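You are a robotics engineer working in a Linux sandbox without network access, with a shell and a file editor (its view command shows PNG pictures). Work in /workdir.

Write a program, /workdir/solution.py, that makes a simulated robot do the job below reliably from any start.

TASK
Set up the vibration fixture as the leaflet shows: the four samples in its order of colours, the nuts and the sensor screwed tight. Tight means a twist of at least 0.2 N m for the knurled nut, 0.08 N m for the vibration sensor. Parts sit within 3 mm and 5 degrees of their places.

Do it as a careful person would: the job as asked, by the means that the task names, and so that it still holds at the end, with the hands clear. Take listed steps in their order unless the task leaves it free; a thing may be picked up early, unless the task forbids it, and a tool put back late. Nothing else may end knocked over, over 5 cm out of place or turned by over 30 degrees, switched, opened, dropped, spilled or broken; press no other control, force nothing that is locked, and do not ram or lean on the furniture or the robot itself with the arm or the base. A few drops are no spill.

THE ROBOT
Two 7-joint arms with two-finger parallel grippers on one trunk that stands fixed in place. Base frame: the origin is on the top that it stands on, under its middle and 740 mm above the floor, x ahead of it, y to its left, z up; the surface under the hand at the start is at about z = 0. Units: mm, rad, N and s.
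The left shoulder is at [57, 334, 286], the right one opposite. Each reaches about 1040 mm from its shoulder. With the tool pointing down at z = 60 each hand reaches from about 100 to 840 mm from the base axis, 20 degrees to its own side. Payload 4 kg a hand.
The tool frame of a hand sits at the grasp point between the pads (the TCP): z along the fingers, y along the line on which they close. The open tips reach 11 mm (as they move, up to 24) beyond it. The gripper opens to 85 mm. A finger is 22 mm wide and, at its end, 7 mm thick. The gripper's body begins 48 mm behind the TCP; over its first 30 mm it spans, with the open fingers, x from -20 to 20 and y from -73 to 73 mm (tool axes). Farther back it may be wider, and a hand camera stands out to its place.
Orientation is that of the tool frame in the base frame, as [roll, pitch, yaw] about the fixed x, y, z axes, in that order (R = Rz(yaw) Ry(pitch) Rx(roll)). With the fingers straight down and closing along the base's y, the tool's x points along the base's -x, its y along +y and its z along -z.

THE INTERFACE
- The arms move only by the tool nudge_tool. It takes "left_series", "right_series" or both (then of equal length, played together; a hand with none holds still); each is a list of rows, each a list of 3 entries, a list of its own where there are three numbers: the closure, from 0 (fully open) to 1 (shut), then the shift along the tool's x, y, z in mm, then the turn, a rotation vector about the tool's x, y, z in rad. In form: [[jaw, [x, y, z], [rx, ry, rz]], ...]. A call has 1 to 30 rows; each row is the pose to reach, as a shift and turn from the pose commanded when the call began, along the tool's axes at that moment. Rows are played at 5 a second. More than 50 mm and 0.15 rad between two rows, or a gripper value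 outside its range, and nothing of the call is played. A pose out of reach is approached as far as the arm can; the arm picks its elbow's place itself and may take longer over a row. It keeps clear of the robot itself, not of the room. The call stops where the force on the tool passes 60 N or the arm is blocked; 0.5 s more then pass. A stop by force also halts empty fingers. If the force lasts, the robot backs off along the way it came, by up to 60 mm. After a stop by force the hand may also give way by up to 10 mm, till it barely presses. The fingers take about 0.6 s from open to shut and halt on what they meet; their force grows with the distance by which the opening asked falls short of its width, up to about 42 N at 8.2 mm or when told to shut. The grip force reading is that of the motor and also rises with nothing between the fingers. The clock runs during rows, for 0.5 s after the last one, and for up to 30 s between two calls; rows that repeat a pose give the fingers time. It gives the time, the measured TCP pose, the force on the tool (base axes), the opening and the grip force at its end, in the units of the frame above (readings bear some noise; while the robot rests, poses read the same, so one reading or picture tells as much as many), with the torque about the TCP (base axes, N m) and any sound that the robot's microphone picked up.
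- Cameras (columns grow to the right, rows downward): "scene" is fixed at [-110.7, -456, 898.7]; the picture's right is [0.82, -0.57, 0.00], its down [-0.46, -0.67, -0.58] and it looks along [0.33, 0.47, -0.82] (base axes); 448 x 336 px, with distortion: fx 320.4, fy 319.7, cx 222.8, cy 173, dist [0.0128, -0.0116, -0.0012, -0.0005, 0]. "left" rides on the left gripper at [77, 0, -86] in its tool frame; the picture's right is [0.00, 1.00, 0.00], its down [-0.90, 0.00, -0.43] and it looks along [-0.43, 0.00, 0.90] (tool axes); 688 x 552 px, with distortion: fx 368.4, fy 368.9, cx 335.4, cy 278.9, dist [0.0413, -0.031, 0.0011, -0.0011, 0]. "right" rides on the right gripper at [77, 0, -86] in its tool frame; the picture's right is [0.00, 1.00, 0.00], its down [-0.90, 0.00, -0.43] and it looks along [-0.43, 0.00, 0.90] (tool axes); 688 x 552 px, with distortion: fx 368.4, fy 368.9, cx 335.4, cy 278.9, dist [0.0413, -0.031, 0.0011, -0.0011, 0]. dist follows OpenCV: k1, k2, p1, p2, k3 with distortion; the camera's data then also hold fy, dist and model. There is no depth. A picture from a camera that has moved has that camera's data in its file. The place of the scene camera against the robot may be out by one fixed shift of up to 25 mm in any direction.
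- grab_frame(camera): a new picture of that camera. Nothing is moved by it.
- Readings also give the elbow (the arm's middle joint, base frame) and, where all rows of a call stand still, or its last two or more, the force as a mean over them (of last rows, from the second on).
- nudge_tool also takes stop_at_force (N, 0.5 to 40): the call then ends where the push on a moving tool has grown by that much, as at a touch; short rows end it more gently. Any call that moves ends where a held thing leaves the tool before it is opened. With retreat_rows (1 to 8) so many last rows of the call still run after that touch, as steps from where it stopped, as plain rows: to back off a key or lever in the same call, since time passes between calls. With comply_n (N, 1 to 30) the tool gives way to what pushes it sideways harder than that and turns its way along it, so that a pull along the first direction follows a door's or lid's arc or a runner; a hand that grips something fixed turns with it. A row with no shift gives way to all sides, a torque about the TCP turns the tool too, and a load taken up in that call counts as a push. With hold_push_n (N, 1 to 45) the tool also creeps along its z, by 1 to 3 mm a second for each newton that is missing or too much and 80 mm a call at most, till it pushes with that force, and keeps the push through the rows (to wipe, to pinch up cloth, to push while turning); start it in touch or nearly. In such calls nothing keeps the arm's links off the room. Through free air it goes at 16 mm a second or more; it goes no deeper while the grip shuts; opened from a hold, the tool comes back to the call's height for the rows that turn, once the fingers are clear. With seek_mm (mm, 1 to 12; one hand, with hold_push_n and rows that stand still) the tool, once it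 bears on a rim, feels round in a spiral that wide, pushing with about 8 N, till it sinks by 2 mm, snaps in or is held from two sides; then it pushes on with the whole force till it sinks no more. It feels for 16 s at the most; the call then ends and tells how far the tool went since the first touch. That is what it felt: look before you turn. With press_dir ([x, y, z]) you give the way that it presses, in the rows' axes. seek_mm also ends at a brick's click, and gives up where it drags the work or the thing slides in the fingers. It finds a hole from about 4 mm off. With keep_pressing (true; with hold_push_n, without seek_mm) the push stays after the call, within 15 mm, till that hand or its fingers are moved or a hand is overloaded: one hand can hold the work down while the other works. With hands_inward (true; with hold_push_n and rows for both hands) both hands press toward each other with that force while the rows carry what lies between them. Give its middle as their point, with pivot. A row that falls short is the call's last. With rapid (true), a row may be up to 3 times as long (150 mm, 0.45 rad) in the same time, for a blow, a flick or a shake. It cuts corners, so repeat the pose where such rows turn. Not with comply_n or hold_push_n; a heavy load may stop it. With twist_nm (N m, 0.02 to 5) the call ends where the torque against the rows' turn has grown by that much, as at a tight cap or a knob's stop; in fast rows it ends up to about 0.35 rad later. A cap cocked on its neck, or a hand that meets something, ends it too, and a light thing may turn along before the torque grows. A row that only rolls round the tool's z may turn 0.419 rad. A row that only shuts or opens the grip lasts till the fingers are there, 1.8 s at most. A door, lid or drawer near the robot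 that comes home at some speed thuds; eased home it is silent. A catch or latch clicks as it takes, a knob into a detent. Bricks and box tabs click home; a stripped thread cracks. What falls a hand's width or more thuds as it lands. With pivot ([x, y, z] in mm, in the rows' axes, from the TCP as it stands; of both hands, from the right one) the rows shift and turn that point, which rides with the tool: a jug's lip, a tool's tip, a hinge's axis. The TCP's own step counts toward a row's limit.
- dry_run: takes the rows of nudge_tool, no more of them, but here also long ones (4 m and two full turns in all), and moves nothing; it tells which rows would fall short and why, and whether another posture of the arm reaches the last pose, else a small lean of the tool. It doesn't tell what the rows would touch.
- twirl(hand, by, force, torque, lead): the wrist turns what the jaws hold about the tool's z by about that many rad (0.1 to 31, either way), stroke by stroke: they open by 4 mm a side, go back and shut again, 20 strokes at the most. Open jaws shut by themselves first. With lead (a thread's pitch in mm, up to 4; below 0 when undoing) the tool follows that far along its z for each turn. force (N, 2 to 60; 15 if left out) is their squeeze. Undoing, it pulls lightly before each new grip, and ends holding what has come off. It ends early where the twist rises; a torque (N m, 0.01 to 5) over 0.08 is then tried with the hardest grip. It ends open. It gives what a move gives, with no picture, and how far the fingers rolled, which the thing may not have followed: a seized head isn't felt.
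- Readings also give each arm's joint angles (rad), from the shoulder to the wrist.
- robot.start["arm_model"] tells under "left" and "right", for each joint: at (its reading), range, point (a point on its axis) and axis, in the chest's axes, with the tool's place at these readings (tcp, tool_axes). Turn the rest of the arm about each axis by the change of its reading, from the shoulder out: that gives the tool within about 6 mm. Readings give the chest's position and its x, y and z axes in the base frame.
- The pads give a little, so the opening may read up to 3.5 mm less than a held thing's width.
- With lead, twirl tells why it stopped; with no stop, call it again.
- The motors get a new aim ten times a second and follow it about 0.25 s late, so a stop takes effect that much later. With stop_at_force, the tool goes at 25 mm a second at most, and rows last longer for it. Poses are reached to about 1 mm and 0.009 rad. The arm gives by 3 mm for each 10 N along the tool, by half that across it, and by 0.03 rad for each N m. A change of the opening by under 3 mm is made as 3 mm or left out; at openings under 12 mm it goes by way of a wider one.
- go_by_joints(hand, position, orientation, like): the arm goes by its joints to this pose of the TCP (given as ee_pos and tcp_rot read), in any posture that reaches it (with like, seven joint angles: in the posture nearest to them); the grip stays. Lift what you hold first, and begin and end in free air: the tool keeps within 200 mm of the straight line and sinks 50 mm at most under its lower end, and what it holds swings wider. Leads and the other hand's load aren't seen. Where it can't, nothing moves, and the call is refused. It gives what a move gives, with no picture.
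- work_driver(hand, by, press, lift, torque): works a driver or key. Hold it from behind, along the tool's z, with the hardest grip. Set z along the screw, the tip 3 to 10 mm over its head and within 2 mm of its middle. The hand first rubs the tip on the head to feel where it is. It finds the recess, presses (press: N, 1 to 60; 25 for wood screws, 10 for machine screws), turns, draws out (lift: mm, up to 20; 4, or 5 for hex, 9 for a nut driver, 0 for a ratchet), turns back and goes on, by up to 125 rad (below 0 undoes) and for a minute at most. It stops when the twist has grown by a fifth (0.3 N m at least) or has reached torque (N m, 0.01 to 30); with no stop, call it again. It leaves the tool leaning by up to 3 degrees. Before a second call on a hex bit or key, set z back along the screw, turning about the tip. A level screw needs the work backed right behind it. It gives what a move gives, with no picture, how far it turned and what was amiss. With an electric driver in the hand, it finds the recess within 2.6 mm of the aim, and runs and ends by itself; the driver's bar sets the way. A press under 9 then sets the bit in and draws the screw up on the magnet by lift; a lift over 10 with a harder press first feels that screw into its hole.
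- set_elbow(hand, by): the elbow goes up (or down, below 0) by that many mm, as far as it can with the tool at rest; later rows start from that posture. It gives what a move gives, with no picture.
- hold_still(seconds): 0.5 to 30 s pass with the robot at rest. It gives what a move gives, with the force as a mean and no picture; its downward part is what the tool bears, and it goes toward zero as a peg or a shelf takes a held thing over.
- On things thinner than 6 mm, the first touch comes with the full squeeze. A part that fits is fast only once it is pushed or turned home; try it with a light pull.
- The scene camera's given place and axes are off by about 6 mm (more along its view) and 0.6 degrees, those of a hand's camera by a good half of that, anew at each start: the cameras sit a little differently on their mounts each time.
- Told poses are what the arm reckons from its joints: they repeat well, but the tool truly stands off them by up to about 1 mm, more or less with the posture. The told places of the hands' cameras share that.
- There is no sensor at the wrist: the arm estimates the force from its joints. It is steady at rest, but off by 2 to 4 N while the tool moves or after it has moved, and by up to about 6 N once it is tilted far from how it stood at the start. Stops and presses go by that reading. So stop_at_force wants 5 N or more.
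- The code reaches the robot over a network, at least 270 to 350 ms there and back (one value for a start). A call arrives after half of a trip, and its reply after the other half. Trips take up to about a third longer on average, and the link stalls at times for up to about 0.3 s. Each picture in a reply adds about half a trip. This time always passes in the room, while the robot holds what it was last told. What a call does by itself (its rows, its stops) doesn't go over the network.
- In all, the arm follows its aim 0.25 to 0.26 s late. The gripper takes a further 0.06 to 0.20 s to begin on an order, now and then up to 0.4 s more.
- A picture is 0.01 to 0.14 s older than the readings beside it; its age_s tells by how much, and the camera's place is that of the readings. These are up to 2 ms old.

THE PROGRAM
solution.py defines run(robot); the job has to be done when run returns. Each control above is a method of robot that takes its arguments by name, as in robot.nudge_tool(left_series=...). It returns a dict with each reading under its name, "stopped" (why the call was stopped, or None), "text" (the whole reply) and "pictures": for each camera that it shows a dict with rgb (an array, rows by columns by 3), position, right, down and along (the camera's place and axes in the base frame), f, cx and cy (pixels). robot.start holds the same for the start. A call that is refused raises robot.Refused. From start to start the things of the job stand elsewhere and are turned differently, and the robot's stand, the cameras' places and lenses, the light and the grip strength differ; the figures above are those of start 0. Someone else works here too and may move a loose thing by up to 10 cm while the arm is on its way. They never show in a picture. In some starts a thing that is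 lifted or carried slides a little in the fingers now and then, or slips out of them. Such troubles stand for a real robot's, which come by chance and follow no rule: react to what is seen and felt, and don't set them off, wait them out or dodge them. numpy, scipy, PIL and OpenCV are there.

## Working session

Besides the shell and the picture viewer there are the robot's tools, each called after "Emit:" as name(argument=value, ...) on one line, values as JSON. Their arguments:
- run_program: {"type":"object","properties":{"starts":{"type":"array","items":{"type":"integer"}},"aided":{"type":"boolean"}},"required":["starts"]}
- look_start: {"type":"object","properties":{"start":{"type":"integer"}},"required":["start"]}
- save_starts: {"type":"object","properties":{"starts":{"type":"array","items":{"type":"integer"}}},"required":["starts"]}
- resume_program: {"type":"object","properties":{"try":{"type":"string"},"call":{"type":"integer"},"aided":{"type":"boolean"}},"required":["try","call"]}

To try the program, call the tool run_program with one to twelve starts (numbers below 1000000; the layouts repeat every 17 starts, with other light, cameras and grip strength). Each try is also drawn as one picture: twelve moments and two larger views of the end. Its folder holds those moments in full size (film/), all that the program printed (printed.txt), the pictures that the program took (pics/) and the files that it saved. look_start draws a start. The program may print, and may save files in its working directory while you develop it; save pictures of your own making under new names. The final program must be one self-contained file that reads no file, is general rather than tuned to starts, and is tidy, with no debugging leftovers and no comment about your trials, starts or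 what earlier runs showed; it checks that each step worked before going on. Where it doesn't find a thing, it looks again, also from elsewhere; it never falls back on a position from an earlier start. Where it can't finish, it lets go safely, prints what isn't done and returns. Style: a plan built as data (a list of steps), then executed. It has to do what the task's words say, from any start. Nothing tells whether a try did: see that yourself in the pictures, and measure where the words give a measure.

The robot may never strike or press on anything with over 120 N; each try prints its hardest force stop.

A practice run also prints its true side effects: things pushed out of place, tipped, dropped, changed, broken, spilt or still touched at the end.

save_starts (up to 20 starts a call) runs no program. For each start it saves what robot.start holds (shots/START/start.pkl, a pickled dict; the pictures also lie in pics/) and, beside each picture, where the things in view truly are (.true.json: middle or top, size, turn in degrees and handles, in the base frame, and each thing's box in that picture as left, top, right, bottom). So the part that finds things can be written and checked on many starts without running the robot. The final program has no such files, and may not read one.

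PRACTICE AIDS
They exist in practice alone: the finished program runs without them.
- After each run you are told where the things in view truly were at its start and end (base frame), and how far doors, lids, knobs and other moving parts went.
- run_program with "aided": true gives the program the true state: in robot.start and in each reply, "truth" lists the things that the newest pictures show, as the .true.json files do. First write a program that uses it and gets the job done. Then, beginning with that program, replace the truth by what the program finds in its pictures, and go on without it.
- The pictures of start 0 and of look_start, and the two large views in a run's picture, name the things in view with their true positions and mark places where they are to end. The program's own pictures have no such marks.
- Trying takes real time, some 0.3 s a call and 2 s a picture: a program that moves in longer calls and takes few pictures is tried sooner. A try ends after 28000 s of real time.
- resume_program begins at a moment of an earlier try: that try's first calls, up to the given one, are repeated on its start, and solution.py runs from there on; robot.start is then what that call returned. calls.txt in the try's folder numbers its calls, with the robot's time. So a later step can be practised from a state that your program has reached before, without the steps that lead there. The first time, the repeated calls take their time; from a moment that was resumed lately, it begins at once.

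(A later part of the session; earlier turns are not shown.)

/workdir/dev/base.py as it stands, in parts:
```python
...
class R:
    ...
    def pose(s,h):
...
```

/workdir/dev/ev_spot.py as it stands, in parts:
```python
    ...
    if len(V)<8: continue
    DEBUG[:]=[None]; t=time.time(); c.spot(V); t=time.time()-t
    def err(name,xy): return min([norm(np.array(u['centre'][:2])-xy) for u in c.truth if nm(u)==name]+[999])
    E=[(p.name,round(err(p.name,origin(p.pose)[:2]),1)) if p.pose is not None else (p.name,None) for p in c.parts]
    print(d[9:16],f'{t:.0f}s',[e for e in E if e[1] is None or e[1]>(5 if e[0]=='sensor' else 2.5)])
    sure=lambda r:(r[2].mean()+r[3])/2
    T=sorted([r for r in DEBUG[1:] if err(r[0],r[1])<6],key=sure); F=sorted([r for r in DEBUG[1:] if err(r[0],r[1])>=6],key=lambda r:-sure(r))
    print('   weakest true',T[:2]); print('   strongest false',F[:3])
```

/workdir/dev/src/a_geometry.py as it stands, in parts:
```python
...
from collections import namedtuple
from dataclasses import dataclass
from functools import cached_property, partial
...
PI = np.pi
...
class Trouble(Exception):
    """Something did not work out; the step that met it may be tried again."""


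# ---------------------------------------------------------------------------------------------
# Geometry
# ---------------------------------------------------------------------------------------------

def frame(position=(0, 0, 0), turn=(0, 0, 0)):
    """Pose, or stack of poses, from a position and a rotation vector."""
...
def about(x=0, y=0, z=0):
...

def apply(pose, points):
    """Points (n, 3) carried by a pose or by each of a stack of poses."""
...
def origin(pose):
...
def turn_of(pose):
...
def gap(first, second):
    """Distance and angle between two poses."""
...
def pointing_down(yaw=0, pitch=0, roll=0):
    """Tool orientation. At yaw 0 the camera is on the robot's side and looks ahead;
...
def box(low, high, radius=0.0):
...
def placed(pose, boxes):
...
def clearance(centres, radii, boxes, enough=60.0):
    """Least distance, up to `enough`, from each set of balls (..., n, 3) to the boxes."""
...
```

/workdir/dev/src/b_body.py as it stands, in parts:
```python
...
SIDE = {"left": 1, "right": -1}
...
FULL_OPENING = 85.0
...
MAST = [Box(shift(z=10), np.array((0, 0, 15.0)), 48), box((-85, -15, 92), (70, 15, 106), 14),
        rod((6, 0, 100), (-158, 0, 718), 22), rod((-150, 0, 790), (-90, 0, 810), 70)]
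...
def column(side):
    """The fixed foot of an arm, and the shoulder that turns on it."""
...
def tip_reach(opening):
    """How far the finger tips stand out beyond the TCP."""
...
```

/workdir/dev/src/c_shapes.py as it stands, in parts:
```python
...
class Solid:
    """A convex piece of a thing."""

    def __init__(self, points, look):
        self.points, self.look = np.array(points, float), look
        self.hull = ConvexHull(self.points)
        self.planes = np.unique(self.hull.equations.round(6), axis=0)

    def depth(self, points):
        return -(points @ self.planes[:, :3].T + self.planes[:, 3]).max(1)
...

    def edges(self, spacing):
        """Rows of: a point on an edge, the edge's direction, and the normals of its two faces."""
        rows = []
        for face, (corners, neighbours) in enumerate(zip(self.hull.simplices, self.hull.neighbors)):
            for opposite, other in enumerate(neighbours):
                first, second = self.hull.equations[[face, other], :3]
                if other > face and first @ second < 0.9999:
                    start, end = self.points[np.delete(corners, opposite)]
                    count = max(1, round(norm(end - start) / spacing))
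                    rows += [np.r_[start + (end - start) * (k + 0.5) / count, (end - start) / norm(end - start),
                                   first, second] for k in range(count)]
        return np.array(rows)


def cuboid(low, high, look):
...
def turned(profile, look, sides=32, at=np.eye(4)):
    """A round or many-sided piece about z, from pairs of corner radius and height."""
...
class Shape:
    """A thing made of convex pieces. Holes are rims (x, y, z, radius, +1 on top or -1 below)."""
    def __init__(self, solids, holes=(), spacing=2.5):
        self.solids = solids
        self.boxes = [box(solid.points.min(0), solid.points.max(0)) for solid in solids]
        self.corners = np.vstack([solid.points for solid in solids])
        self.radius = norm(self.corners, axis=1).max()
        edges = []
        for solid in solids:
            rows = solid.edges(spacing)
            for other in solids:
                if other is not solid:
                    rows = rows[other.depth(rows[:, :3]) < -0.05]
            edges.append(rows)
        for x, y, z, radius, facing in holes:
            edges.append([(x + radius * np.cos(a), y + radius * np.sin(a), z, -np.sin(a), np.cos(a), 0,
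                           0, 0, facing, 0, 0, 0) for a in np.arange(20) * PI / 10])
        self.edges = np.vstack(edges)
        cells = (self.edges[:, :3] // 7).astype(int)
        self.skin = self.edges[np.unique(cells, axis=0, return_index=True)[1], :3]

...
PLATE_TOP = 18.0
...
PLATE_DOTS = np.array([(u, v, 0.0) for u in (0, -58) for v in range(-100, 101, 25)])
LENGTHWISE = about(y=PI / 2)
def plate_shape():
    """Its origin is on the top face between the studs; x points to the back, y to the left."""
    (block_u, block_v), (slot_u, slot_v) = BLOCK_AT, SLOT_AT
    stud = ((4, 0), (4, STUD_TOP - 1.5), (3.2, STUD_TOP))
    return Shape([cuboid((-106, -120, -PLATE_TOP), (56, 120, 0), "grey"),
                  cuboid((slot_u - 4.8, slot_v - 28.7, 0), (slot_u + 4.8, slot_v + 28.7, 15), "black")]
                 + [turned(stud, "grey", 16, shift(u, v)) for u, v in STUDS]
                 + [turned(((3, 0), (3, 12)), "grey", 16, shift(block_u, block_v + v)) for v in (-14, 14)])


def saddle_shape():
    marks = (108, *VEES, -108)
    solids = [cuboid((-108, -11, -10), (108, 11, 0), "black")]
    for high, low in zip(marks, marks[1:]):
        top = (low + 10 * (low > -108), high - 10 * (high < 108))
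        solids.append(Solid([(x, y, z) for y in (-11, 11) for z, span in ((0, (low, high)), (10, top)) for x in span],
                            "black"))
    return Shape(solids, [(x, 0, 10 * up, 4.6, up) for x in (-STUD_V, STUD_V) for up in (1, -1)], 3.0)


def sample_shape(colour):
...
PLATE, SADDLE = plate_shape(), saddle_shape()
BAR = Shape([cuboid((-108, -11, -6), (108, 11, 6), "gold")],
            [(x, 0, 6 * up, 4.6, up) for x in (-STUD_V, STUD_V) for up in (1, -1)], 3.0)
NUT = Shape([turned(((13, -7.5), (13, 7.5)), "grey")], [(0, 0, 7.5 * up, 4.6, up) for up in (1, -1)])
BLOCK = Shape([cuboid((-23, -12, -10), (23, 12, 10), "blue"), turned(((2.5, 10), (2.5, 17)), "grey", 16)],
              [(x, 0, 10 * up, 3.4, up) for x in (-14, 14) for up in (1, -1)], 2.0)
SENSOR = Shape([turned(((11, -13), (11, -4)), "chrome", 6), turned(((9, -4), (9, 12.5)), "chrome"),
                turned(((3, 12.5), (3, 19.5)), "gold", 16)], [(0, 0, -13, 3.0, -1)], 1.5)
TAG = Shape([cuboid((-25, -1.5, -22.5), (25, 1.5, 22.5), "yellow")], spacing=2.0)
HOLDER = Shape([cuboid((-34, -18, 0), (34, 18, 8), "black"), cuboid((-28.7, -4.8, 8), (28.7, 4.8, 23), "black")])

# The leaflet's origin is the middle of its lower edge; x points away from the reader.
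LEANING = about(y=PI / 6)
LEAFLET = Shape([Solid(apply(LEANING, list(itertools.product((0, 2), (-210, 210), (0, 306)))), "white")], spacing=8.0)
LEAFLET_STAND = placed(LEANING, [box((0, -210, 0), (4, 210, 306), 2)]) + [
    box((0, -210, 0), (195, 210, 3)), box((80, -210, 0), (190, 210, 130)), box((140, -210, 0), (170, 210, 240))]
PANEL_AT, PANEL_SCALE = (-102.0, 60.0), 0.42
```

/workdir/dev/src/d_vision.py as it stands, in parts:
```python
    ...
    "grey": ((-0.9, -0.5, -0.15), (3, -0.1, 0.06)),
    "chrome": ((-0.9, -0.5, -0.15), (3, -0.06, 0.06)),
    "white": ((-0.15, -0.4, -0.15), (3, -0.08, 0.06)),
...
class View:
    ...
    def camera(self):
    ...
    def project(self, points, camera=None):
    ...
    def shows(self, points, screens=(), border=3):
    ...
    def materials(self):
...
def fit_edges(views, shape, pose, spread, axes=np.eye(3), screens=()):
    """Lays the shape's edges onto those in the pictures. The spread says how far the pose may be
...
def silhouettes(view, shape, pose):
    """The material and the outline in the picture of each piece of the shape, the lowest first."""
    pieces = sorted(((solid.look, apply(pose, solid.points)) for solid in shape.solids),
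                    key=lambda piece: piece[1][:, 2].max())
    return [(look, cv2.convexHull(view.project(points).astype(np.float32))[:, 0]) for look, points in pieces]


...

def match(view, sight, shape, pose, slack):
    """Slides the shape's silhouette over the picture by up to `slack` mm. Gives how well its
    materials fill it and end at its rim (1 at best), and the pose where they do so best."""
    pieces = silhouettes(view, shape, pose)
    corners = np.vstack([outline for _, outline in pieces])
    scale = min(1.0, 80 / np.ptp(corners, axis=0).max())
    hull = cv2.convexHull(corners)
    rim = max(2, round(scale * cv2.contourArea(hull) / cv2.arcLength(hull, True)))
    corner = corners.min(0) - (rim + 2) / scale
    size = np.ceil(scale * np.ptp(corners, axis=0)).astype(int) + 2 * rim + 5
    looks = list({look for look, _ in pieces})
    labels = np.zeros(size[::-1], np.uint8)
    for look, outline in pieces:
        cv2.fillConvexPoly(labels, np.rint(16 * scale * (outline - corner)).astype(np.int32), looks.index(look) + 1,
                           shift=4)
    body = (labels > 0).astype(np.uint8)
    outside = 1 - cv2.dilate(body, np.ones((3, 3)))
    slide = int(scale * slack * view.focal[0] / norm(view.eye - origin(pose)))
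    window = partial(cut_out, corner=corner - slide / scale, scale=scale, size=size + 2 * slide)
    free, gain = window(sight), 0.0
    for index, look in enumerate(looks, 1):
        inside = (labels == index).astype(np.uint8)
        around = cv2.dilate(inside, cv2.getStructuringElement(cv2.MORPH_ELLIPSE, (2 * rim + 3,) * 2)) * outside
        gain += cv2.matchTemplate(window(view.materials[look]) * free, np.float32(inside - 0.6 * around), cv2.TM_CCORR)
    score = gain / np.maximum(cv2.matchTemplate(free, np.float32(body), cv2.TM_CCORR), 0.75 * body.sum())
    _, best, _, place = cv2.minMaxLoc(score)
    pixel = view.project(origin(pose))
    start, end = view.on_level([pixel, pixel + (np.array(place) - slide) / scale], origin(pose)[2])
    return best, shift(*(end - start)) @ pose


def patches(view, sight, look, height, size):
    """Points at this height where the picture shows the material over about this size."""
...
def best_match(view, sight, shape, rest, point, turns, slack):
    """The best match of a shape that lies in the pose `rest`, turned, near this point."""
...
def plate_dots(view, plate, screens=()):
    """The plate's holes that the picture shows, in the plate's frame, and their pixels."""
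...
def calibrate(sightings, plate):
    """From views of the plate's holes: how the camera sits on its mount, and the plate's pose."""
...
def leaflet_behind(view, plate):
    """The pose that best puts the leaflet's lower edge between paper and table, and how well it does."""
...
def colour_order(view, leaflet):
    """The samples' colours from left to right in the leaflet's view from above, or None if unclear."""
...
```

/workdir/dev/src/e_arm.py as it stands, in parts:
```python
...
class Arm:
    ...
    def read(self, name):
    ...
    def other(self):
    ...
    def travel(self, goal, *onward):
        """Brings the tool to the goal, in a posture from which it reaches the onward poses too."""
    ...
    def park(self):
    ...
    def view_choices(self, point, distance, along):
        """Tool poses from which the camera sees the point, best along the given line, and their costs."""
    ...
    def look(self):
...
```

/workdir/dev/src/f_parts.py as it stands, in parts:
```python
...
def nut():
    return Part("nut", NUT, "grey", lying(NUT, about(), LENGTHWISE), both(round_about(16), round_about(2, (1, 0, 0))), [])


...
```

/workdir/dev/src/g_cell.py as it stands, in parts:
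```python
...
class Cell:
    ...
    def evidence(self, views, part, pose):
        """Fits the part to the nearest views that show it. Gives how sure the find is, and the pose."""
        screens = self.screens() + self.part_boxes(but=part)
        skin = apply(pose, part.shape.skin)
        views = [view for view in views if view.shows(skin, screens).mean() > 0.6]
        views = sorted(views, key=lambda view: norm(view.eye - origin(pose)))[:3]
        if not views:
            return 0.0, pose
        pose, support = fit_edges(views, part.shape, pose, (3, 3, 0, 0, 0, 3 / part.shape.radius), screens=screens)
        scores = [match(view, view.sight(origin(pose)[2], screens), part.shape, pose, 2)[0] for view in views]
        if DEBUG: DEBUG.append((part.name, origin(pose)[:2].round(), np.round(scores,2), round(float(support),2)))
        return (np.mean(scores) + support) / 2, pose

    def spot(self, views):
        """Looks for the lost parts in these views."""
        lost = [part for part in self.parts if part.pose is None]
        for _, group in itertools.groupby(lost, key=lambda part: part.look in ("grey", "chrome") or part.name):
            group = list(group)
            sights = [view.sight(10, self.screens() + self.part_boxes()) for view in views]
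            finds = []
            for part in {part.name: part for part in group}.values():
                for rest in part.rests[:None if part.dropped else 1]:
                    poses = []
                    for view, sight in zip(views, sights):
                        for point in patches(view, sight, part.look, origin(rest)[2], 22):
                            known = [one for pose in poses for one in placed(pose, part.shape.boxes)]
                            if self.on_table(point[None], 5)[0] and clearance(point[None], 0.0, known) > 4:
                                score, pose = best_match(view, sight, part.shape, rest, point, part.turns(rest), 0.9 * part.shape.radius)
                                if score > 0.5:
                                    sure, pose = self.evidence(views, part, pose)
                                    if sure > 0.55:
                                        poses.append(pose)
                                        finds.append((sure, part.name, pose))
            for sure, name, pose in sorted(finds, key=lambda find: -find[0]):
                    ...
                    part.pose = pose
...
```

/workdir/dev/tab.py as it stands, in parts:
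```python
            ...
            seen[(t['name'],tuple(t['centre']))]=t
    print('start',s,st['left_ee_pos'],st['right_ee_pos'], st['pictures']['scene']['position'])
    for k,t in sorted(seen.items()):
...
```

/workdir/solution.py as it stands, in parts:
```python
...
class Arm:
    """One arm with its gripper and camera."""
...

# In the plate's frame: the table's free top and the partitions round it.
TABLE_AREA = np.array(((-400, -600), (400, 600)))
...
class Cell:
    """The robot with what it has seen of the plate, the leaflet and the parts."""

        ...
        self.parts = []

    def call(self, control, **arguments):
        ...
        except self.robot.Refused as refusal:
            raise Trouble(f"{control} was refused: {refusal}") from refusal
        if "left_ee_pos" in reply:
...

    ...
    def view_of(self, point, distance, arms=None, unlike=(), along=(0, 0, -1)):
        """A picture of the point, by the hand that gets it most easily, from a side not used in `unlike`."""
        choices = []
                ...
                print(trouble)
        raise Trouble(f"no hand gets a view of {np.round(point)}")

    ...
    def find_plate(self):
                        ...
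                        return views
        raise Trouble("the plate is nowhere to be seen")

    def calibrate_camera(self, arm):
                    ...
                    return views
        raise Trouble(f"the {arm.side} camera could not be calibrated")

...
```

```bash
cd /workdir && python3 - <<'EOF'
import re
def sub(f,a,b,cnt=1):
    s=open(f).read(); assert a in s,(f,a); open(f,'w').write(s.replace(a,b,cnt))
f='dev/src/c_shapes.py'
sub(f,'''    def edges(self, spacing):''','''    def coloured(self, pose, eye):
        """The corners of the faces that show the material. Bright metal mirrors the table,
        save for the faces that mirror what is above."""
        points = apply(pose, self.points)
        if self.look != "steel":
            return points
        normals, ray = self.hull.equations[:, :3] @ pose[:3, :3].T, points.mean(0) - eye
        facing = normals @ ray
        return points[np.unique(self.hull.simplices[(facing < 0) & (ray[2] > 2 * facing * normals[:, 2])])]

    def edges(self, spacing):''')
sub(f,'''        self.solids = solids
        self.boxes''','''        self.solids = solids
        angles = np.arange(20) * PI / 10
        circle = np.c_[np.cos(angles), np.sin(angles), 0 * angles]
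        self.rims = [((x, y, z) + radius * circle, np.array((0, 0, facing))) for x, y, z, radius, facing in holes]
        self.boxes''')
sub(f,'''        for x, y, z, radius, facing in holes:
            edges.append([(x + radius * np.cos(a), y + radius * np.sin(a), z, -np.sin(a), np.cos(a), 0,
                           0, 0, facing, 0, 0, 0) for a in np.arange(20) * PI / 10])
''','''        for rim, facing in self.rims:
            edges.append(np.c_[rim, np.roll(circle, 5, 0), 0 * rim + facing, 0 * rim])
''')
sub(f,'''for v in (-14, 14)])''','''for v in (-14, 14)],
                 [(u, v, 0, 1.7, 1) for u, v, _ in PLATE_DOTS])''')
sub(f,'10 * up, 4.6, up','10 * up, 4.4, up')
sub(f,'6 * up, 4.6, up','6 * up, 4.4, up')
sub(f,'''turned(((13, -7.5), (13, 7.5)), "grey")], [(0, 0, 7.5 * up, 4.6, up) for up in (1, -1)])''','''turned(((12.5, -7.5), (12.5, 7.5)), "steel")], [(0, 0, 7.5 * up, 4.1, up) for up in (1, -1)])''')
sub(f,'10 * up, 3.4, up','10 * up, 3.3, up')
sub(f,'"chrome"','"steel"',5)
f='dev/src/d_vision.py'
sub(f,'"chrome": ((-0.9, -0.5, -0.15), (3, -0.06, 0.06)),','"steel": ((-1.0, -0.5, -0.15), (3, -0.08, 0.06)),')
sub(f,'''    """The material and the outline in the picture of each piece of the shape, the lowest first."""
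    pieces = sorted(((solid.look, apply(pose, solid.points)) for solid in shape.solids),
                    key=lambda piece: piece[1][:, 2].max())
    return [(look, cv2.convexHull(view.project(points).astype(np.float32))[:, 0]) for look, points in pieces]
''','''    """The material and the outline in the picture of each piece of the shape, the lowest first,
    and the outlines of the holes that show."""
    def drawn(points):
        return cv2.convexHull(view.project(points).astype(np.float32))[:, 0]

    solids = sorted(shape.solids, key=lambda solid: apply(pose, solid.points)[:, 2].max())
    pieces = [(solid.look, solid.coloured(pose, view.eye)) for solid in solids]
    eye = apply(inv(pose), [view.eye])[0]
    return ([(look, drawn(points)) for look, points in pieces if len(points)],
            [drawn(apply(pose, rim)) for rim, facing in shape.rims if (eye - rim[0]) @ facing > 0])
''')
sub(f,'''    pieces = silhouettes(view, shape, pose)
''','''    pieces, holes = silhouettes(view, shape, pose)
    if not pieces:
        return 0.0, pose
''')
sub(f,'''    for look, outline in pieces:
        cv2.fillConvexPoly(labels, np.rint(16 * scale * (outline - corner)).astype(np.int32), looks.index(look) + 1,
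                           shift=4)
''','''    for label, outline in [(looks.index(look) + 1, outline) for look, outline in pieces] + [(0, one) for one in holes]:
        cv2.fillConvexPoly(labels, np.rint(16 * scale * (outline - corner)).astype(np.int32), label, shift=4)
''')
sub(f,'''cv2.contourArea(hull) / cv2.arcLength(hull, True)''','''cv2.contourArea(hull) / (cv2.arcLength(hull, True) + 1)''')
sub('dev/src/f_parts.py','NUT, "grey"','NUT, "steel"'); sub('dev/src/f_parts.py','"chrome"','"steel"')
sub('dev/src/g_cell.py','part.look in ("grey", "chrome")','part.look == "steel"')
sub('dev/src/g_cell.py','return (np.mean(scores) + support) / 2, pose','return (np.mean(scores) + support) / 2 * (support > 0.35), pose')
EOF
OMP_NUM_THREADS=1 timeout 550 python3 dev/ev_spot.py 007 008 2>&1 | cut -c1-330
```

```text
start17 24s [('block', np.float64(2.7)), ('tag', np.float64(6.7)), ('sensor', np.float64(119.3))]
   weakest true [('sensor', array([ 394., -151.]), array([0.73, 0.47, 0.79]), 0.51), ('red sample', array([ 501., -163.]), array([0.8 , 0.68, 0.65]), 0.77)]
   strongest false [('tag', array([ 289., -254.]), array([0.72, 0.56]), 0.73), ('sensor', array([ 309., -234.]), array([0.77]), 0.47), ('saddle', array([375., 209.]), array([0.7 , 0.53, 0.52]), 0.63)]
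start18 24s []
   weakest true [('sensor', array([101.,   7.]), array([0.82, 0.81, 0.82]), 0.65), ('blue sample', array([ 425., -197.]), array([0.74, 0.7 , 0.77]), 0.73)]
   strongest false [('saddle', array([198., 302.]), array([0.69, 0.64, 0.74]), 0.74), ('saddle', array([198., 302.]), array([0.68, 0.64, 0.74]), 0.71), ('saddle', array([156., 305.]), array([0.55, 0.64, 0.49]), 0.55)]
start21 24s [('block', np.float64(2.8)), ('tag', np.float64(2.7)), ('nut', np.float64(3.3))]
   weakest true [('saddle', array([418.,  59.]), array([0.81, 0.8 , 0.65]), 0.52), ('green sample', array([ 259., -209.]), array([0.76, 0.7 , 0.62]), 0.64)]
   strongest false [('saddle', array([409.,  18.]), array([0.75, 0.63, 0.66]), 0.46), ('saddle', array([254., 282.]), array([0.5 , 0.62, 0.46]), 0.54), ('bar', array([274., 425.]), array([0.61, 0.65, 0.53]), 0.45)]
start22 24s [('green sample', np.float64(2.7)), ('nut', np.float64(2.7)), ('nut', np.float64(3.3)), ('sensor', np.float64(7.4))]
   weakest true [('blue sample', array([  33., -176.]), array([0.73, 0.86, 0.6 ]), 0.63), ('nut', array([407., -92.]), array([0.91, 0.66, 0.92]), 0.57)]
   strongest false [('sensor', array([ 135., -270.]), array([0.8 , 0.76, 0.63]), 0.61), ('nut', array([ 134., -269.]), array([0.73, 0.58, 0.72]), 0.59), ('sensor', array([492., 267.]), array([0.57]), 0.49)]
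start23 16s [('green sample', np.float64(3.2)), ('bar', np.float64(17.7)), ('tag', np.float64(3.0))]
   weakest true [('tag', array([ 125., -225.]), array([0.62, 0.7 , 0.75]), 0.73), ('tag', array([ 124., -225.]), array([0.63, 0.75, 0.7 ]), 0.73)]
   strongest false [('bar', array([472., 308.]), array([0.94, 0.79, 0.84]), 0.64), ('sensor', array([ 138., -204.]), array([0.76, 0.73, 0.68]), 0.47), ('sensor', array([109., 103.]), array([0.68, 0.67, 0.72]), 0.37)]
start24 20s [('tag', np.float64(2.7))]
   weakest true [('sensor', array([ 410., -334.]), array([0.8 , 0.7 , 0.87]), 0.58), ('blue sample', array([ 215., -313.]), array([0.79, 0.46, 0.77]), 0.7)]
   strongest false [('saddle', array([362., 296.]), array([0.68, 0.71, 0.48]), 0.6), ('saddle', array([362., 296.]), array([0.67, 0.71, 0.48]), 0.6), ('nut', array([ 409., -336.]), array([0.57, 0.56, 0.47]), 0.57)]
start25 13s [('bar', np.float64(8.1))]
   weakest true [('saddle', array([261., 341.]), array([0.53, 0.55, 0.56]), 0.66), ('sensor', array([ 273., -395.]), array([0.66, 0.83, 0.83]), 0.59)]
   strongest false [('bar', array([289., 409.]), array([0.83, 0.88, 0.51]), 0.62), ('sensor', array([ 231., -210.]), array([0.81, 0.54, 0.55]), 0.55), ('sensor', array([ 249., -205.]), array([0.71, 0.68, 0.72]), 0.42)]
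start28 15s []
   weakest true [('tag', array([ 450., -261.]), array([0.85, 0.72, 0.4 ]), 0.72), ('saddle', array([300., 309.]), array([0.87, 0.8 , 0.7 ]), 0.64)]
   strongest false [('sensor', array([ 462., -253.]), array([0.7 , 0.74]), 0.47), ('nut', array([ 198., -111.]), array([0.63, 0.62, 0.62]), 0.47), ('nut', array([ 198., -110.]), array([0.63, 0.63, 0.62]), 0.46)]
start33 15s [('bar', np.float64(3.2)), ('bar', np.float64(3.2))]
   weakest true [('bar', array([606., 347.]), array([0.91, 0.43]), 0.76), ('block', array([-100.,  -17.]), array([0.45, 0.75, 0.61]), 0.86)]
   strongest false [('sensor', array([ 149., -281.]), array([0.41, 0.7 , 0.76]), 0.59), ('sensor', array([ 157., -235.]), array([0.35, 0.68, 0.52]), 0.58), ('sensor', array([ 157., -234.]), array([0.34, 0.68]), 0.58)]
```

```bash
cd /workdir && python3 - <<'EOF'
def sub(f,a,b,cnt=1):
    s=open(f).read(); assert a in s,(f,a); open(f,'w').write(s.replace(a,b,cnt))
f='dev/src/d_vision.py'
sub(f,'''    free, gain = window(sight), 0.0
''','''    free, gain, weights = window(sight), 0.0, np.zeros(labels.shape, np.float32)
''')
sub(f,'''        gain += cv2.matchTemplate(window(view.materials[look]) * free, np.float32(inside - 0.6 * around), cv2.TM_CCORR)
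    score = gain / np.maximum(cv2.matchTemplate(free, np.float32(body), cv2.TM_CCORR), 0.75 * body.sum())
''','''        weight = 1 / np.sqrt(inside.sum() + 10)
        weights += weight * inside
        gain += weight * cv2.matchTemplate(window(view.materials[look]) * free, np.float32(inside - 0.6 * around),
                                           cv2.TM_CCORR)
    score = gain / np.maximum(cv2.matchTemplate(free, weights, cv2.TM_CCORR), least_shown * weights.sum() + 1e-6)
''')
sub(f,'def match(view, sight, shape, pose, slack):','def match(view, sight, shape, pose, slack, least_shown=0.75):')
sub(f,'for look, points in pieces if len(points)]','for look, points in pieces if look and len(points)]')
f='dev/src/c_shapes.py'
sub(f,'''turned(((2.5, 10), (2.5, 17)), "grey", 16)''','''turned(((2.5, 10), (2.5, 17)), None, 16)''')
sub(f,'''HOLDER = Shape([cuboid((-34, -18, 0), (34, 18, 8), "black"), cuboid((-28.7, -4.8, 8), (28.7, 4.8, 23), "black")])
''','''HOLDER = Shape([cuboid((-34, -18, -30.5), (34, 18, -22.5), None), cuboid((-28.7, -4.8, -22.5), (28.7, 4.8, -7.5), None)])
TAG_IN_HOLDER = Shape([cuboid((-25, -1.5, -7.5), (25, 1.5, 22.5), "yellow"), *HOLDER.solids])
''')
sub(f,'"""A convex piece of a thing."""','"""A convex piece of a thing, and the material that it looks like (None if that can\'t be relied on)."""')
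EOF
cat > dev/src/f_parts.py <<'EOF'
# ---------------------------------------------------------------------------------------------
# The parts
# ---------------------------------------------------------------------------------------------

Grip = namedtuple("Grip", "hold width cost fits")
Grip.__doc__ = """A way to hold a part: its pose in the tool frame, its width between the fingers, a cost, and
whether the part can be fitted so. The other grips serve to bring it to a better place or to turn it."""


@dataclass(eq=False)
class Part:
    name: str
    shape: Shape
    look: str                   # the material that gives it away
    rests: list                 # the ways in which it can lie on the table, the usual one first
    likes: np.ndarray           # the turns that leave it the same
    grips: list
    seen_as: Shape = None       # its shape together with what it stands in
    pose: np.ndarray = None     # None while it is lost or in a hand
    last_seen: np.ndarray = None
    doubtful: bool = False
    dropped: bool = False
    fitted: bool = False

    def __post_init__(self):
        self.seen_as = self.seen_as or self.shape

    def boxes(self):
        return placed(self.pose, self.seen_as.boxes)

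    def lose(self):
        self.pose, self.last_seen, self.fitted = None, origin(self.pose), False

    def turns(self, rest):
        """Turns about the vertical, close enough to find the part, till it looks the same again."""
        upright = sum((rest @ like @ inv(rest))[2, 2] > 0.99 for like in self.likes)
        radius = norm(apply(rest, self.shape.corners)[:, :2], axis=1).max()
        return np.arange(0, 2 * PI / upright, min(10 / radius, 0.5))


def lying(shape, *turns):
    return [shift(z=-apply(turn, shape.corners)[:, 2].min()) @ turn for turn in turns]


def round_about(count, axis=(0, 0, 1)):
    return frame(turn=np.arange(count)[:, None] * 2 * PI / count * np.array(axis))


def both(first, second):
    return (first[:, None] @ second).reshape(-1, 4, 4)


def from_above(width, floor, pitches, at=0.0, turn=np.eye(4), cost=0.0, fits=False):
    """Grips across y on the part, turned so, with the finger tips at x = `at` and down to z = `floor`."""
    tips = [shift(at + 5 * np.sin(pitch), 0, floor + 11 * abs(np.sin(pitch))) @ pointing_down(0, pitch)
            for pitch in pitches]
    return [Grip(shift(z=tip_reach(width)) @ inv(tip) @ turn, width, cost + pitch ** 2, fits)
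            for tip, pitch in zip(tips, pitches)]


ASIDE = about(z=PI / 2)
SLANTS = (-0.8, -0.55, -0.3, 0.3, 0.55, 0.8)


def beam_grips(floor):
    """With the hand leaning a little, its camera sees the hole at the near end."""
    return (from_above(22, floor, [-0.25], fits=True) + from_above(22, floor, [-0.45], cost=1, fits=True)
            + from_above(22, floor, (-0.7, 0, 0.3, 0.6))
            + [grip for at in (-42, 42) for grip in from_above(22, floor, (-0.4, 0, 0.4), at, cost=2)])


def saddle():
    rests = lying(SADDLE, about(), about(x=PI / 2), about(x=PI))
    return Part("saddle", SADDLE, "black", rests, round_about(2), beam_grips(-7))


def bar():
    rests = lying(BAR, about(), about(x=PI / 2))
    return Part("bar", BAR, "gold", rests, both(round_about(2), round_about(2, (1, 0, 0))), beam_grips(-4))


def sample(colour):
    shape = sample_shape(colour)
    grips = from_above(27, -6.5, (-0.25, 0, 0.25), fits=True) + from_above(27, -10, (-0.8, -0.5, 0.5, 0.8))
    return Part(f"{colour} sample", shape, colour, lying(shape, about()),
                both(round_about(2), round_about(8, (1, 0, 0))), grips)


def nut():
    grips = from_above(25.5, -5, [0], fits=True) + from_above(25.5, -5.5, SLANTS)
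    return Part("nut", NUT, "steel", lying(NUT, about(), LENGTHWISE),
                both(round_about(16), round_about(2, (1, 0, 0))), grips)


def block():
    grips = (from_above(24, -4, (-0.25, 0), fits=True) + from_above(46, -5, (-0.25, 0), turn=ASIDE, cost=1, fits=True)
             + from_above(24, -7.5, (*SLANTS, -1.0, -1.15)) + from_above(46, -7.5, (*SLANTS, -1.0, -1.15), turn=ASIDE))
    return Part("block", BLOCK, "blue", lying(BLOCK, about(), about(x=PI / 2), LENGTHWISE), round_about(2), grips)


def sensor():
    """It is stood up in a slanted grip from the connector's end, and screwed on in a grip along its axis."""
    grips = from_above(18, -3, [0], fits=True)
    for lean in (0.6, PI / 4, PI / 2 - 0.6):
        height = 11 * np.sin(lean) - 7.7
        for camera_side in round_about(2):
            tips = shift(-height / np.tan(lean), 0, height) @ pointing_down(0, -lean) @ camera_side
            grips.append(Grip(shift(z=tip_reach(18)) @ inv(tips) @ LENGTHWISE, 18, 0.0, False))
    return Part("sensor", SENSOR, "steel", lying(SENSOR, LENGTHWISE, about()), round_about(6), grips)


def tag():
    grips = from_above(3, 2, (-0.25, 0), fits=True) + from_above(3, -2, (-0.8, -0.5, 0.3, 0.6))
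    return Part("tag", TAG, "yellow", [shift(z=30.5), *lying(TAG, about(x=PI / 2))], round_about(2), grips, TAG_IN_HOLDER)


def all_parts():
    """In the order in which they are told apart: the plainest to see first."""
    return [*map(sample, ("red", "green", "blue")), bar(), bar(), saddle(), saddle(), sample("white"), block(), tag(),
            nut(), nut(), nut(), nut(), sensor()]


EOF
cat > dev/src/g_cell.py <<'EOF'
# ---------------------------------------------------------------------------------------------
# The workplace, as far as it is known
# ---------------------------------------------------------------------------------------------

# In the plate's frame: the table's free top and the partitions round it.
TABLE_AREA = np.array(((-400, -600), (400, 600)))
PARTITIONS = [box((398, -620, -20), (460, 620, 330)), box((135, -900, -20), (185, -598, 330)),
              box((-600, -1500, -20), (460, -650, 300))]
UNSEEN = box((-400, -900, 0), (1200, 900, 345))


class Cell:
    """The robot with what it has seen of the plate, the leaflet and the parts."""

    def __init__(self, robot):
        self.robot, self.reading = robot, robot.start
        self.arms = {side: Arm(self, side) for side in SIDE}
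        self.plate = self.leaflet = self.holder = None
        self.parts = all_parts()

    def call(self, control, **arguments):
        try:
            reply = getattr(self.robot, control)(**arguments)
        except self.robot.Refused as refusal:
            raise Trouble(f"{control} was refused: {refusal}") from refusal
        if "left_ee_pos" in reply:
            self.reading = reply
        return reply

    def walls(self):
        boxes = [] if self.plate is None else placed(self.plate, PARTITIONS)
        return boxes + ([] if self.leaflet is None else placed(self.leaflet, LEAFLET_STAND))

    def screens(self):
        """The fixed things that may hide a part from the camera."""
        return self.walls() + ([] if self.plate is None else placed(self.plate, PLATE.boxes))

    def part_boxes(self, but=()):
        boxes = [one for part in self.parts if part not in but and part.pose is not None for one in part.boxes()]
        return boxes + ([] if self.holder is None else placed(self.holder, HOLDER.boxes))

    def obstacles(self, but=()):
        return self.screens() + self.part_boxes(but) + [UNSEEN] * (self.leaflet is None)

    def on_table(self, points, margin=0.0):
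        local = apply(inv(self.plate), points)[..., :2]
        return ((local > TABLE_AREA[0] + margin) & (local < TABLE_AREA[1] - margin)).all(-1)

    def table_points(self):
        (front, right), (back, left) = TABLE_AREA
        points = apply(self.plate, np.mgrid[front + 30:back:40, right + 30:left:40, -8:-7].reshape(3, -1).T)
        solid = self.screens() + MAST[:1] + column("left") + column("right")
        return points[clearance(points[:, None], 10.0, solid) > 0]

    def view_of(self, point, distance, arms=None, unlike=(), along=(0, 0, -1)):
        """A picture of the point, by the hand that gets it most easily, from a side not used in `unlike`."""
        choices = []
        for arm in arms or self.arms.values():
            tools, cost = arm.view_choices(point, distance, along)
            for view in unlike:
                if view.arm is arm and norm(view.eye - point) < 2 * distance:
                    cost += 3 * np.exp(-norm(turn_of(inv(view.tool) @ tools), axis=1) ** 2)
            cost += 1.0 * (not arm.other.parked)
            choices += [(cost[index], arm, tools[index]) for index in np.argsort(cost)[:3] if np.isfinite(cost[index])]
        for _, arm, tool in sorted(choices, key=lambda choice: choice[0]):
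            with suppress(NoWay):
                arm.other.park()
                if arm.load is None and arm.opening < 80:
                    arm.travel(tool, opening=FULL_OPENING)
                else:
                    arm.travel(tool)
                return arm.look()
        raise NoWay(f"no hand gets a view of {np.round(point)}")

    # Finding the bearings

    def find_plate(self):
        views = []
        for x, y in ((280, 0), (260, -130), (280, 130), (380, 0), (200, 0), (280, 0)):
            view = self.view_of(np.array((x, y, 0.0)), 520, unlike=views)
            views.append(view)
            sight = view.sight(PLATE_TOP)
            for point in patches(view, sight, "grey", PLATE_TOP, 110):
                if 100 < point[0] < 520 and abs(point[1]) < 350:
                    score, pose = best_match(view, sight, PLATE, shift(z=PLATE_TOP), point, np.arange(-6, 7) / 5, 90)
                    pose, support = fit_edges([view], PLATE, pose, (5, 5, 0, 0, 0, 0.04))
                    if score > 0.7 and support > 0.5:
                        self.plate = pose
                        return views
        raise Trouble("the plate is nowhere to be seen")

    def find_leaflet(self, views):
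        for _ in range(5):
            pose, score = leaflet_behind(views[-1], self.plate)
            if score > 0.7:
                self.leaflet = fit_edges(views[-1:], LEAFLET, pose, (4, 6, 0, 0, 0, 0.02))[0]
                return
            views.append(self.view_of(apply(self.plate, [(180, 80, 0)])[0], 520, unlike=views))
        raise Trouble("the leaflet is nowhere to be seen")

    def calibrate_camera(self, arm):
        views, sightings = [], []
        for distance, aside in ((300, 60), (300, -60), (220, 0), (220, 30), (280, -30), (240, 0), (300, 0), (220, 0)):
            view = self.view_of(apply(self.plate, [(-25, aside, 0)])[0], distance, [arm], views)
            views.append(view)
            points, pixels = plate_dots(view, fit_edges([view], PLATE, self.plate, (3, 3, 2, 0, 0, 0.015))[0])
            if len(points) >= 10:
                sightings.append((view, points, pixels))
            if len(sightings) >= 5:
                arm.mount, self.plate, error = calibrate(sightings, self.plate)
                if error < 0.4:
                    return views
        raise Trouble(f"the {arm.side} camera could not be calibrated")

    def read_leaflet(self, views):
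        """The order of the colours, from the leaflet's view from above."""
        for _ in range(5):
            panel = apply(self.leaflet @ LEANING, [(0, PANEL_AT[0], PANEL_AT[1] - 10)])[0]
            views.append(self.view_of(panel, 270, unlike=views[-1:], along=self.leaflet[:3, :3] @ (0.7, 0, -0.7)))
            self.leaflet = fit_edges(views, LEAFLET, self.leaflet, (3, 4, 0, 0, 0, 0.015))[0]
            order = colour_order(views[-1], self.leaflet)
            if order:
                return order
        raise Trouble("the order of the colours can't be read from the leaflet")

    # Finding the parts

    def lost(self):
        held = [arm.load for arm in self.arms.values()]
        return [part for part in self.parts if part.pose is None and part not in held]

    def scan(self, points, distance, views):
        """Adds views, each of the place where most of the points are still unseen, till all are seen."""
        weights = np.ones(len(points))
        nearness = np.exp(-norm(points[:, None] - points, axis=2) ** 2 / (0.35 * distance) ** 2)

        def tick_off(view):
            close = norm(points - view.eye, axis=1) < 1.35 * distance
            weights[close & view.shows(points, self.screens(), border=25)] *= 0.05

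        for view in views:
            tick_off(view)
        while (weights > 0.3).any():
            index = np.argmax(nearness @ np.where(weights > 0.3, weights, 0) * (weights > 0.3))
            with suppress(NoWay):
                views.append(self.view_of(points[index], distance, unlike=views))
                tick_off(views[-1])
            weights[norm(points - points[index], axis=1) < 60] *= 0.25

    def evidence(self, views, part, pose):
        """Fits the part to the nearest views that show it. Gives how sure the find is, and the pose."""
        shape, screens = part.seen_as, self.screens() + self.part_boxes(but=[part])
        skin = apply(pose, shape.skin)
        views = [view for view in views if view.shows(skin, screens).mean() > 0.5]
        views = sorted(views, key=lambda view: norm(view.eye - origin(pose)))[:3]
        if not views:
            return 0.0, pose
        distances = np.array([norm(view.eye - origin(pose)) for view in views])
        turn = 3 / shape.radius * (len(part.turns(pose)) > 1)
        pose, support = fit_edges(views, shape, pose, (3, 3, 0, 0, 0, turn), screens=screens)
        scores = [match(view, view.sight(origin(pose)[2], screens), shape, pose, 2, 0.5)[0] for view in views]
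        return (np.average(scores, weights=distances ** -4) + support) / 2 * (support > 0.35), pose

    def finds(self, views, sights, part):
        """The places where the views seem to show such a part, with how sure each is."""
        shape, found = part.seen_as, []
        for rest in part.rests[:None if part.dropped else 1]:
            taken = []
            for view, sight in zip(views, sights):
                for point in patches(view, sight, part.look, origin(rest)[2], 22):
                    if self.on_table(point[None], 5)[0] and clearance(point[None], 0.0, taken) > 4:
                        score, pose = best_match(view, sight, shape, rest, point, part.turns(rest), 0.9 * shape.radius)
                        sure, pose = self.evidence(views, part, pose) if score > 0.45 else (0.0, pose)
                        if sure > 0.55:
                            found.append((sure, part.name, pose))
                        if sure > 0.75:
                            taken += placed(pose, shape.boxes)
        return found

    def spot(self, views):
        """Looks for the lost parts in these views. The steel ones look alike, so they vie for the places."""
        for _, group in itertools.groupby(self.lost(), key=lambda part: part.look == "steel" or part.name):
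            group = list(group)
            sights = [view.sight(10, self.screens() + self.part_boxes()) for view in views]
            kinds = {part.name: part for part in sorted(group, key=lambda part: part.dropped)}
            finds = [find for part in kinds.values() for find in self.finds(views, sights, part)]
            for sure, name, pose in sorted(finds, key=lambda find: -find[0]):
                part = next((part for part in group if part.name == name and part.pose is None), None)
                if part and clearance(apply(pose, part.shape.skin), 0.0, self.part_boxes()) > -3:
                    part.pose, part.doubtful = pose, sure < 0.72

    def search(self, points, distance, views):
        """Looks over these points for the lost parts, and from close by at what it is in doubt about."""
        self.scan(points, distance, views)
        self.spot(views)
        visited = []
        for _ in range(4):
            doubted = [part for part in self.parts if part.pose is not None and part.doubtful
                       and all(norm(origin(part.pose) - point) > 20 for point in visited)]
            for part in doubted:
                visited.append(origin(part.pose))
                with suppress(NoWay):
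                    views.append(self.view_of(origin(part.pose), 130 + 1.4 * max(part.shape.radius, 50)))
            if not doubted:
                break
            for part in doubted:
                part.pose = None
            self.spot(views)
        for part in self.parts:
            part.doubtful = False

    def search_nearby(self, views=()):
        """Looks for the parts that have gone from their places, round where they were."""
        places = [part.last_seen for part in self.lost() if part.last_seen is not None]
        if places:
            points = self.table_points()
            self.search(points[norm(points[:, None] - places, axis=2).min(1) < 135], 330, list(views))

    def review(self, view, target):
        """Takes the target's pose afresh from a close view, and looks whether its neighbours are still there."""
        for part in self.parts:
            if part is target or part.pose is None or part.fitted or gap(part.pose, target.pose)[0] > 220:
                continue
            screens = self.screens() + self.part_boxes(but=[part])
            if view.shows(apply(part.pose, part.seen_as.skin), screens).mean() > 0.8:
                if match(view, view.sight(origin(part.pose)[2], screens), part.seen_as, part.pose, 10)[0] < 0.2:
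                    part.lose()
        sight = view.sight(origin(target.pose)[2], self.screens() + self.part_boxes(but=[target]))
        slid = match(view, sight, target.seen_as, target.pose, 12, 0.5)[1]
        sure, pose = max((self.evidence([view], target, pose) for pose in (target.pose, slid)), key=lambda one: one[0])
        if sure > 0.55:
            target.pose = pose
        else:
            target.lose()


EOF
python3 - <<'EOF'
def sub(f,a,b,cnt=1):
    s=open(f).read(); assert a in s,(f,a); open(f,'w').write(s.replace(a,b,cnt))
f='/workdir/dev/src/a_geometry.py'
sub(f,'from dataclasses','from contextlib import suppress\nfrom dataclasses')
sub(f,'''may be tried again."""
''','''may be tried again."""


class NoWay(Trouble):
    """An arm can't get to a pose."""
''')
f='/workdir/dev/ev_spot.py'
sub(f,'    DEBUG[:]=[None];','''    DEBUG=[None]; ev=c.evidence
    def ev2(views,part,pose):
        r=ev(views,part,pose); DEBUG.append((part.name,origin(r[1])[:2].round(),round(float(r[0]),2))); return r
    c.evidence=ev2;''')
sub(f,'sure=lambda r:(r[2].mean()+r[3])/2','sure=lambda r:r[2]')
sub(f,"round(err(p.name,origin(p.pose)[:2]),1)","round(float(err(p.name,origin(p.pose)[:2])),1)")
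sub(f,"print('   weakest true',T[:2]);","print('   doubt',[p.name for p in c.parts if p.doubtful]);")
EOF
(OMP_NUM_THREADS=1 timeout 550 python3 dev/ev_spot.py 007 008_start1 008_start21 008_start22 2>&1 | cut -c1-250 > /tmp/a.txt &  OMP_NUM_THREADS=1 timeout 550 python3 dev/ev_spot.py 008_start2[3-9] 008_start3 2>&1 | cut -c1-250 >/tmp/b.txt; wait); cat /tmp/a.txt /tmp/b.txt
```

```text
start17 22s [('block', 2.7), ('tag', 3.4)]
   doubt []
   strongest false [('saddle', array([375., 209.]), 0.69), ('saddle', array([375., 209.]), 0.69), ('saddle', array([416., 201.]), 0.57)]
start18 24s []
   doubt ['sensor']
   strongest false [('saddle', array([198., 302.]), 0.74), ('saddle', array([198., 302.]), 0.72), ('nut', array([102.,   5.]), 0.57)]
start21 32s [('green sample', 3.0), ('block', 2.8), ('nut', 3.3)]
   doubt ['saddle']
   strongest false [('saddle', array([409.,  18.]), 0.57), ('saddle', array([254., 282.]), 0.57), ('saddle', array([413.,  41.]), 0.55)]
start22 30s [('green sample', 2.7), ('bar', 3.1), ('nut', 2.7), ('nut', 3.3), ('sensor', 7.2)]
   doubt ['red sample', 'blue sample', 'sensor']
   strongest false [('sensor', array([ 133., -270.]), 0.7), ('sensor', array([ 133., -270.]), 0.69), ('sensor', array([ 133., -270.]), 0.69)]
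start23 19s [('green sample', 3.3), ('sensor', 5.2)]
   doubt []
   strongest false [('bar', array([473., 307.]), 0.8), ('sensor', array([  45., -131.]), 0.52), ('nut', array([  45., -133.]), 0.49)]
start24 27s [('bar', 2.8)]
   doubt ['red sample', 'bar']
   strongest false [('bar', array([344., 335.]), 0.65), ('bar', array([344., 335.]), 0.64), ('saddle', array([362., 296.]), 0.61)]
start25 28s []
   doubt ['white sample', 'sensor']
   strongest false [('saddle', array([277., 252.]), 0.74), ('saddle', array([199., 282.]), 0.71), ('sensor', array([ 230., -209.]), 0.6)]
start28 24s []
   doubt []
   strongest false [('saddle', array([240., 236.]), 0.67), ('saddle', array([228., 235.]), 0.61), ('saddle', array([228., 235.]), 0.61)]
start33 21s []
   doubt []
   strongest false [('bar', array([576., 370.]), 0.59), ('bar', array([570., 278.]), 0.53), ('sensor', array([122.,  33.]), 0.53)]
```

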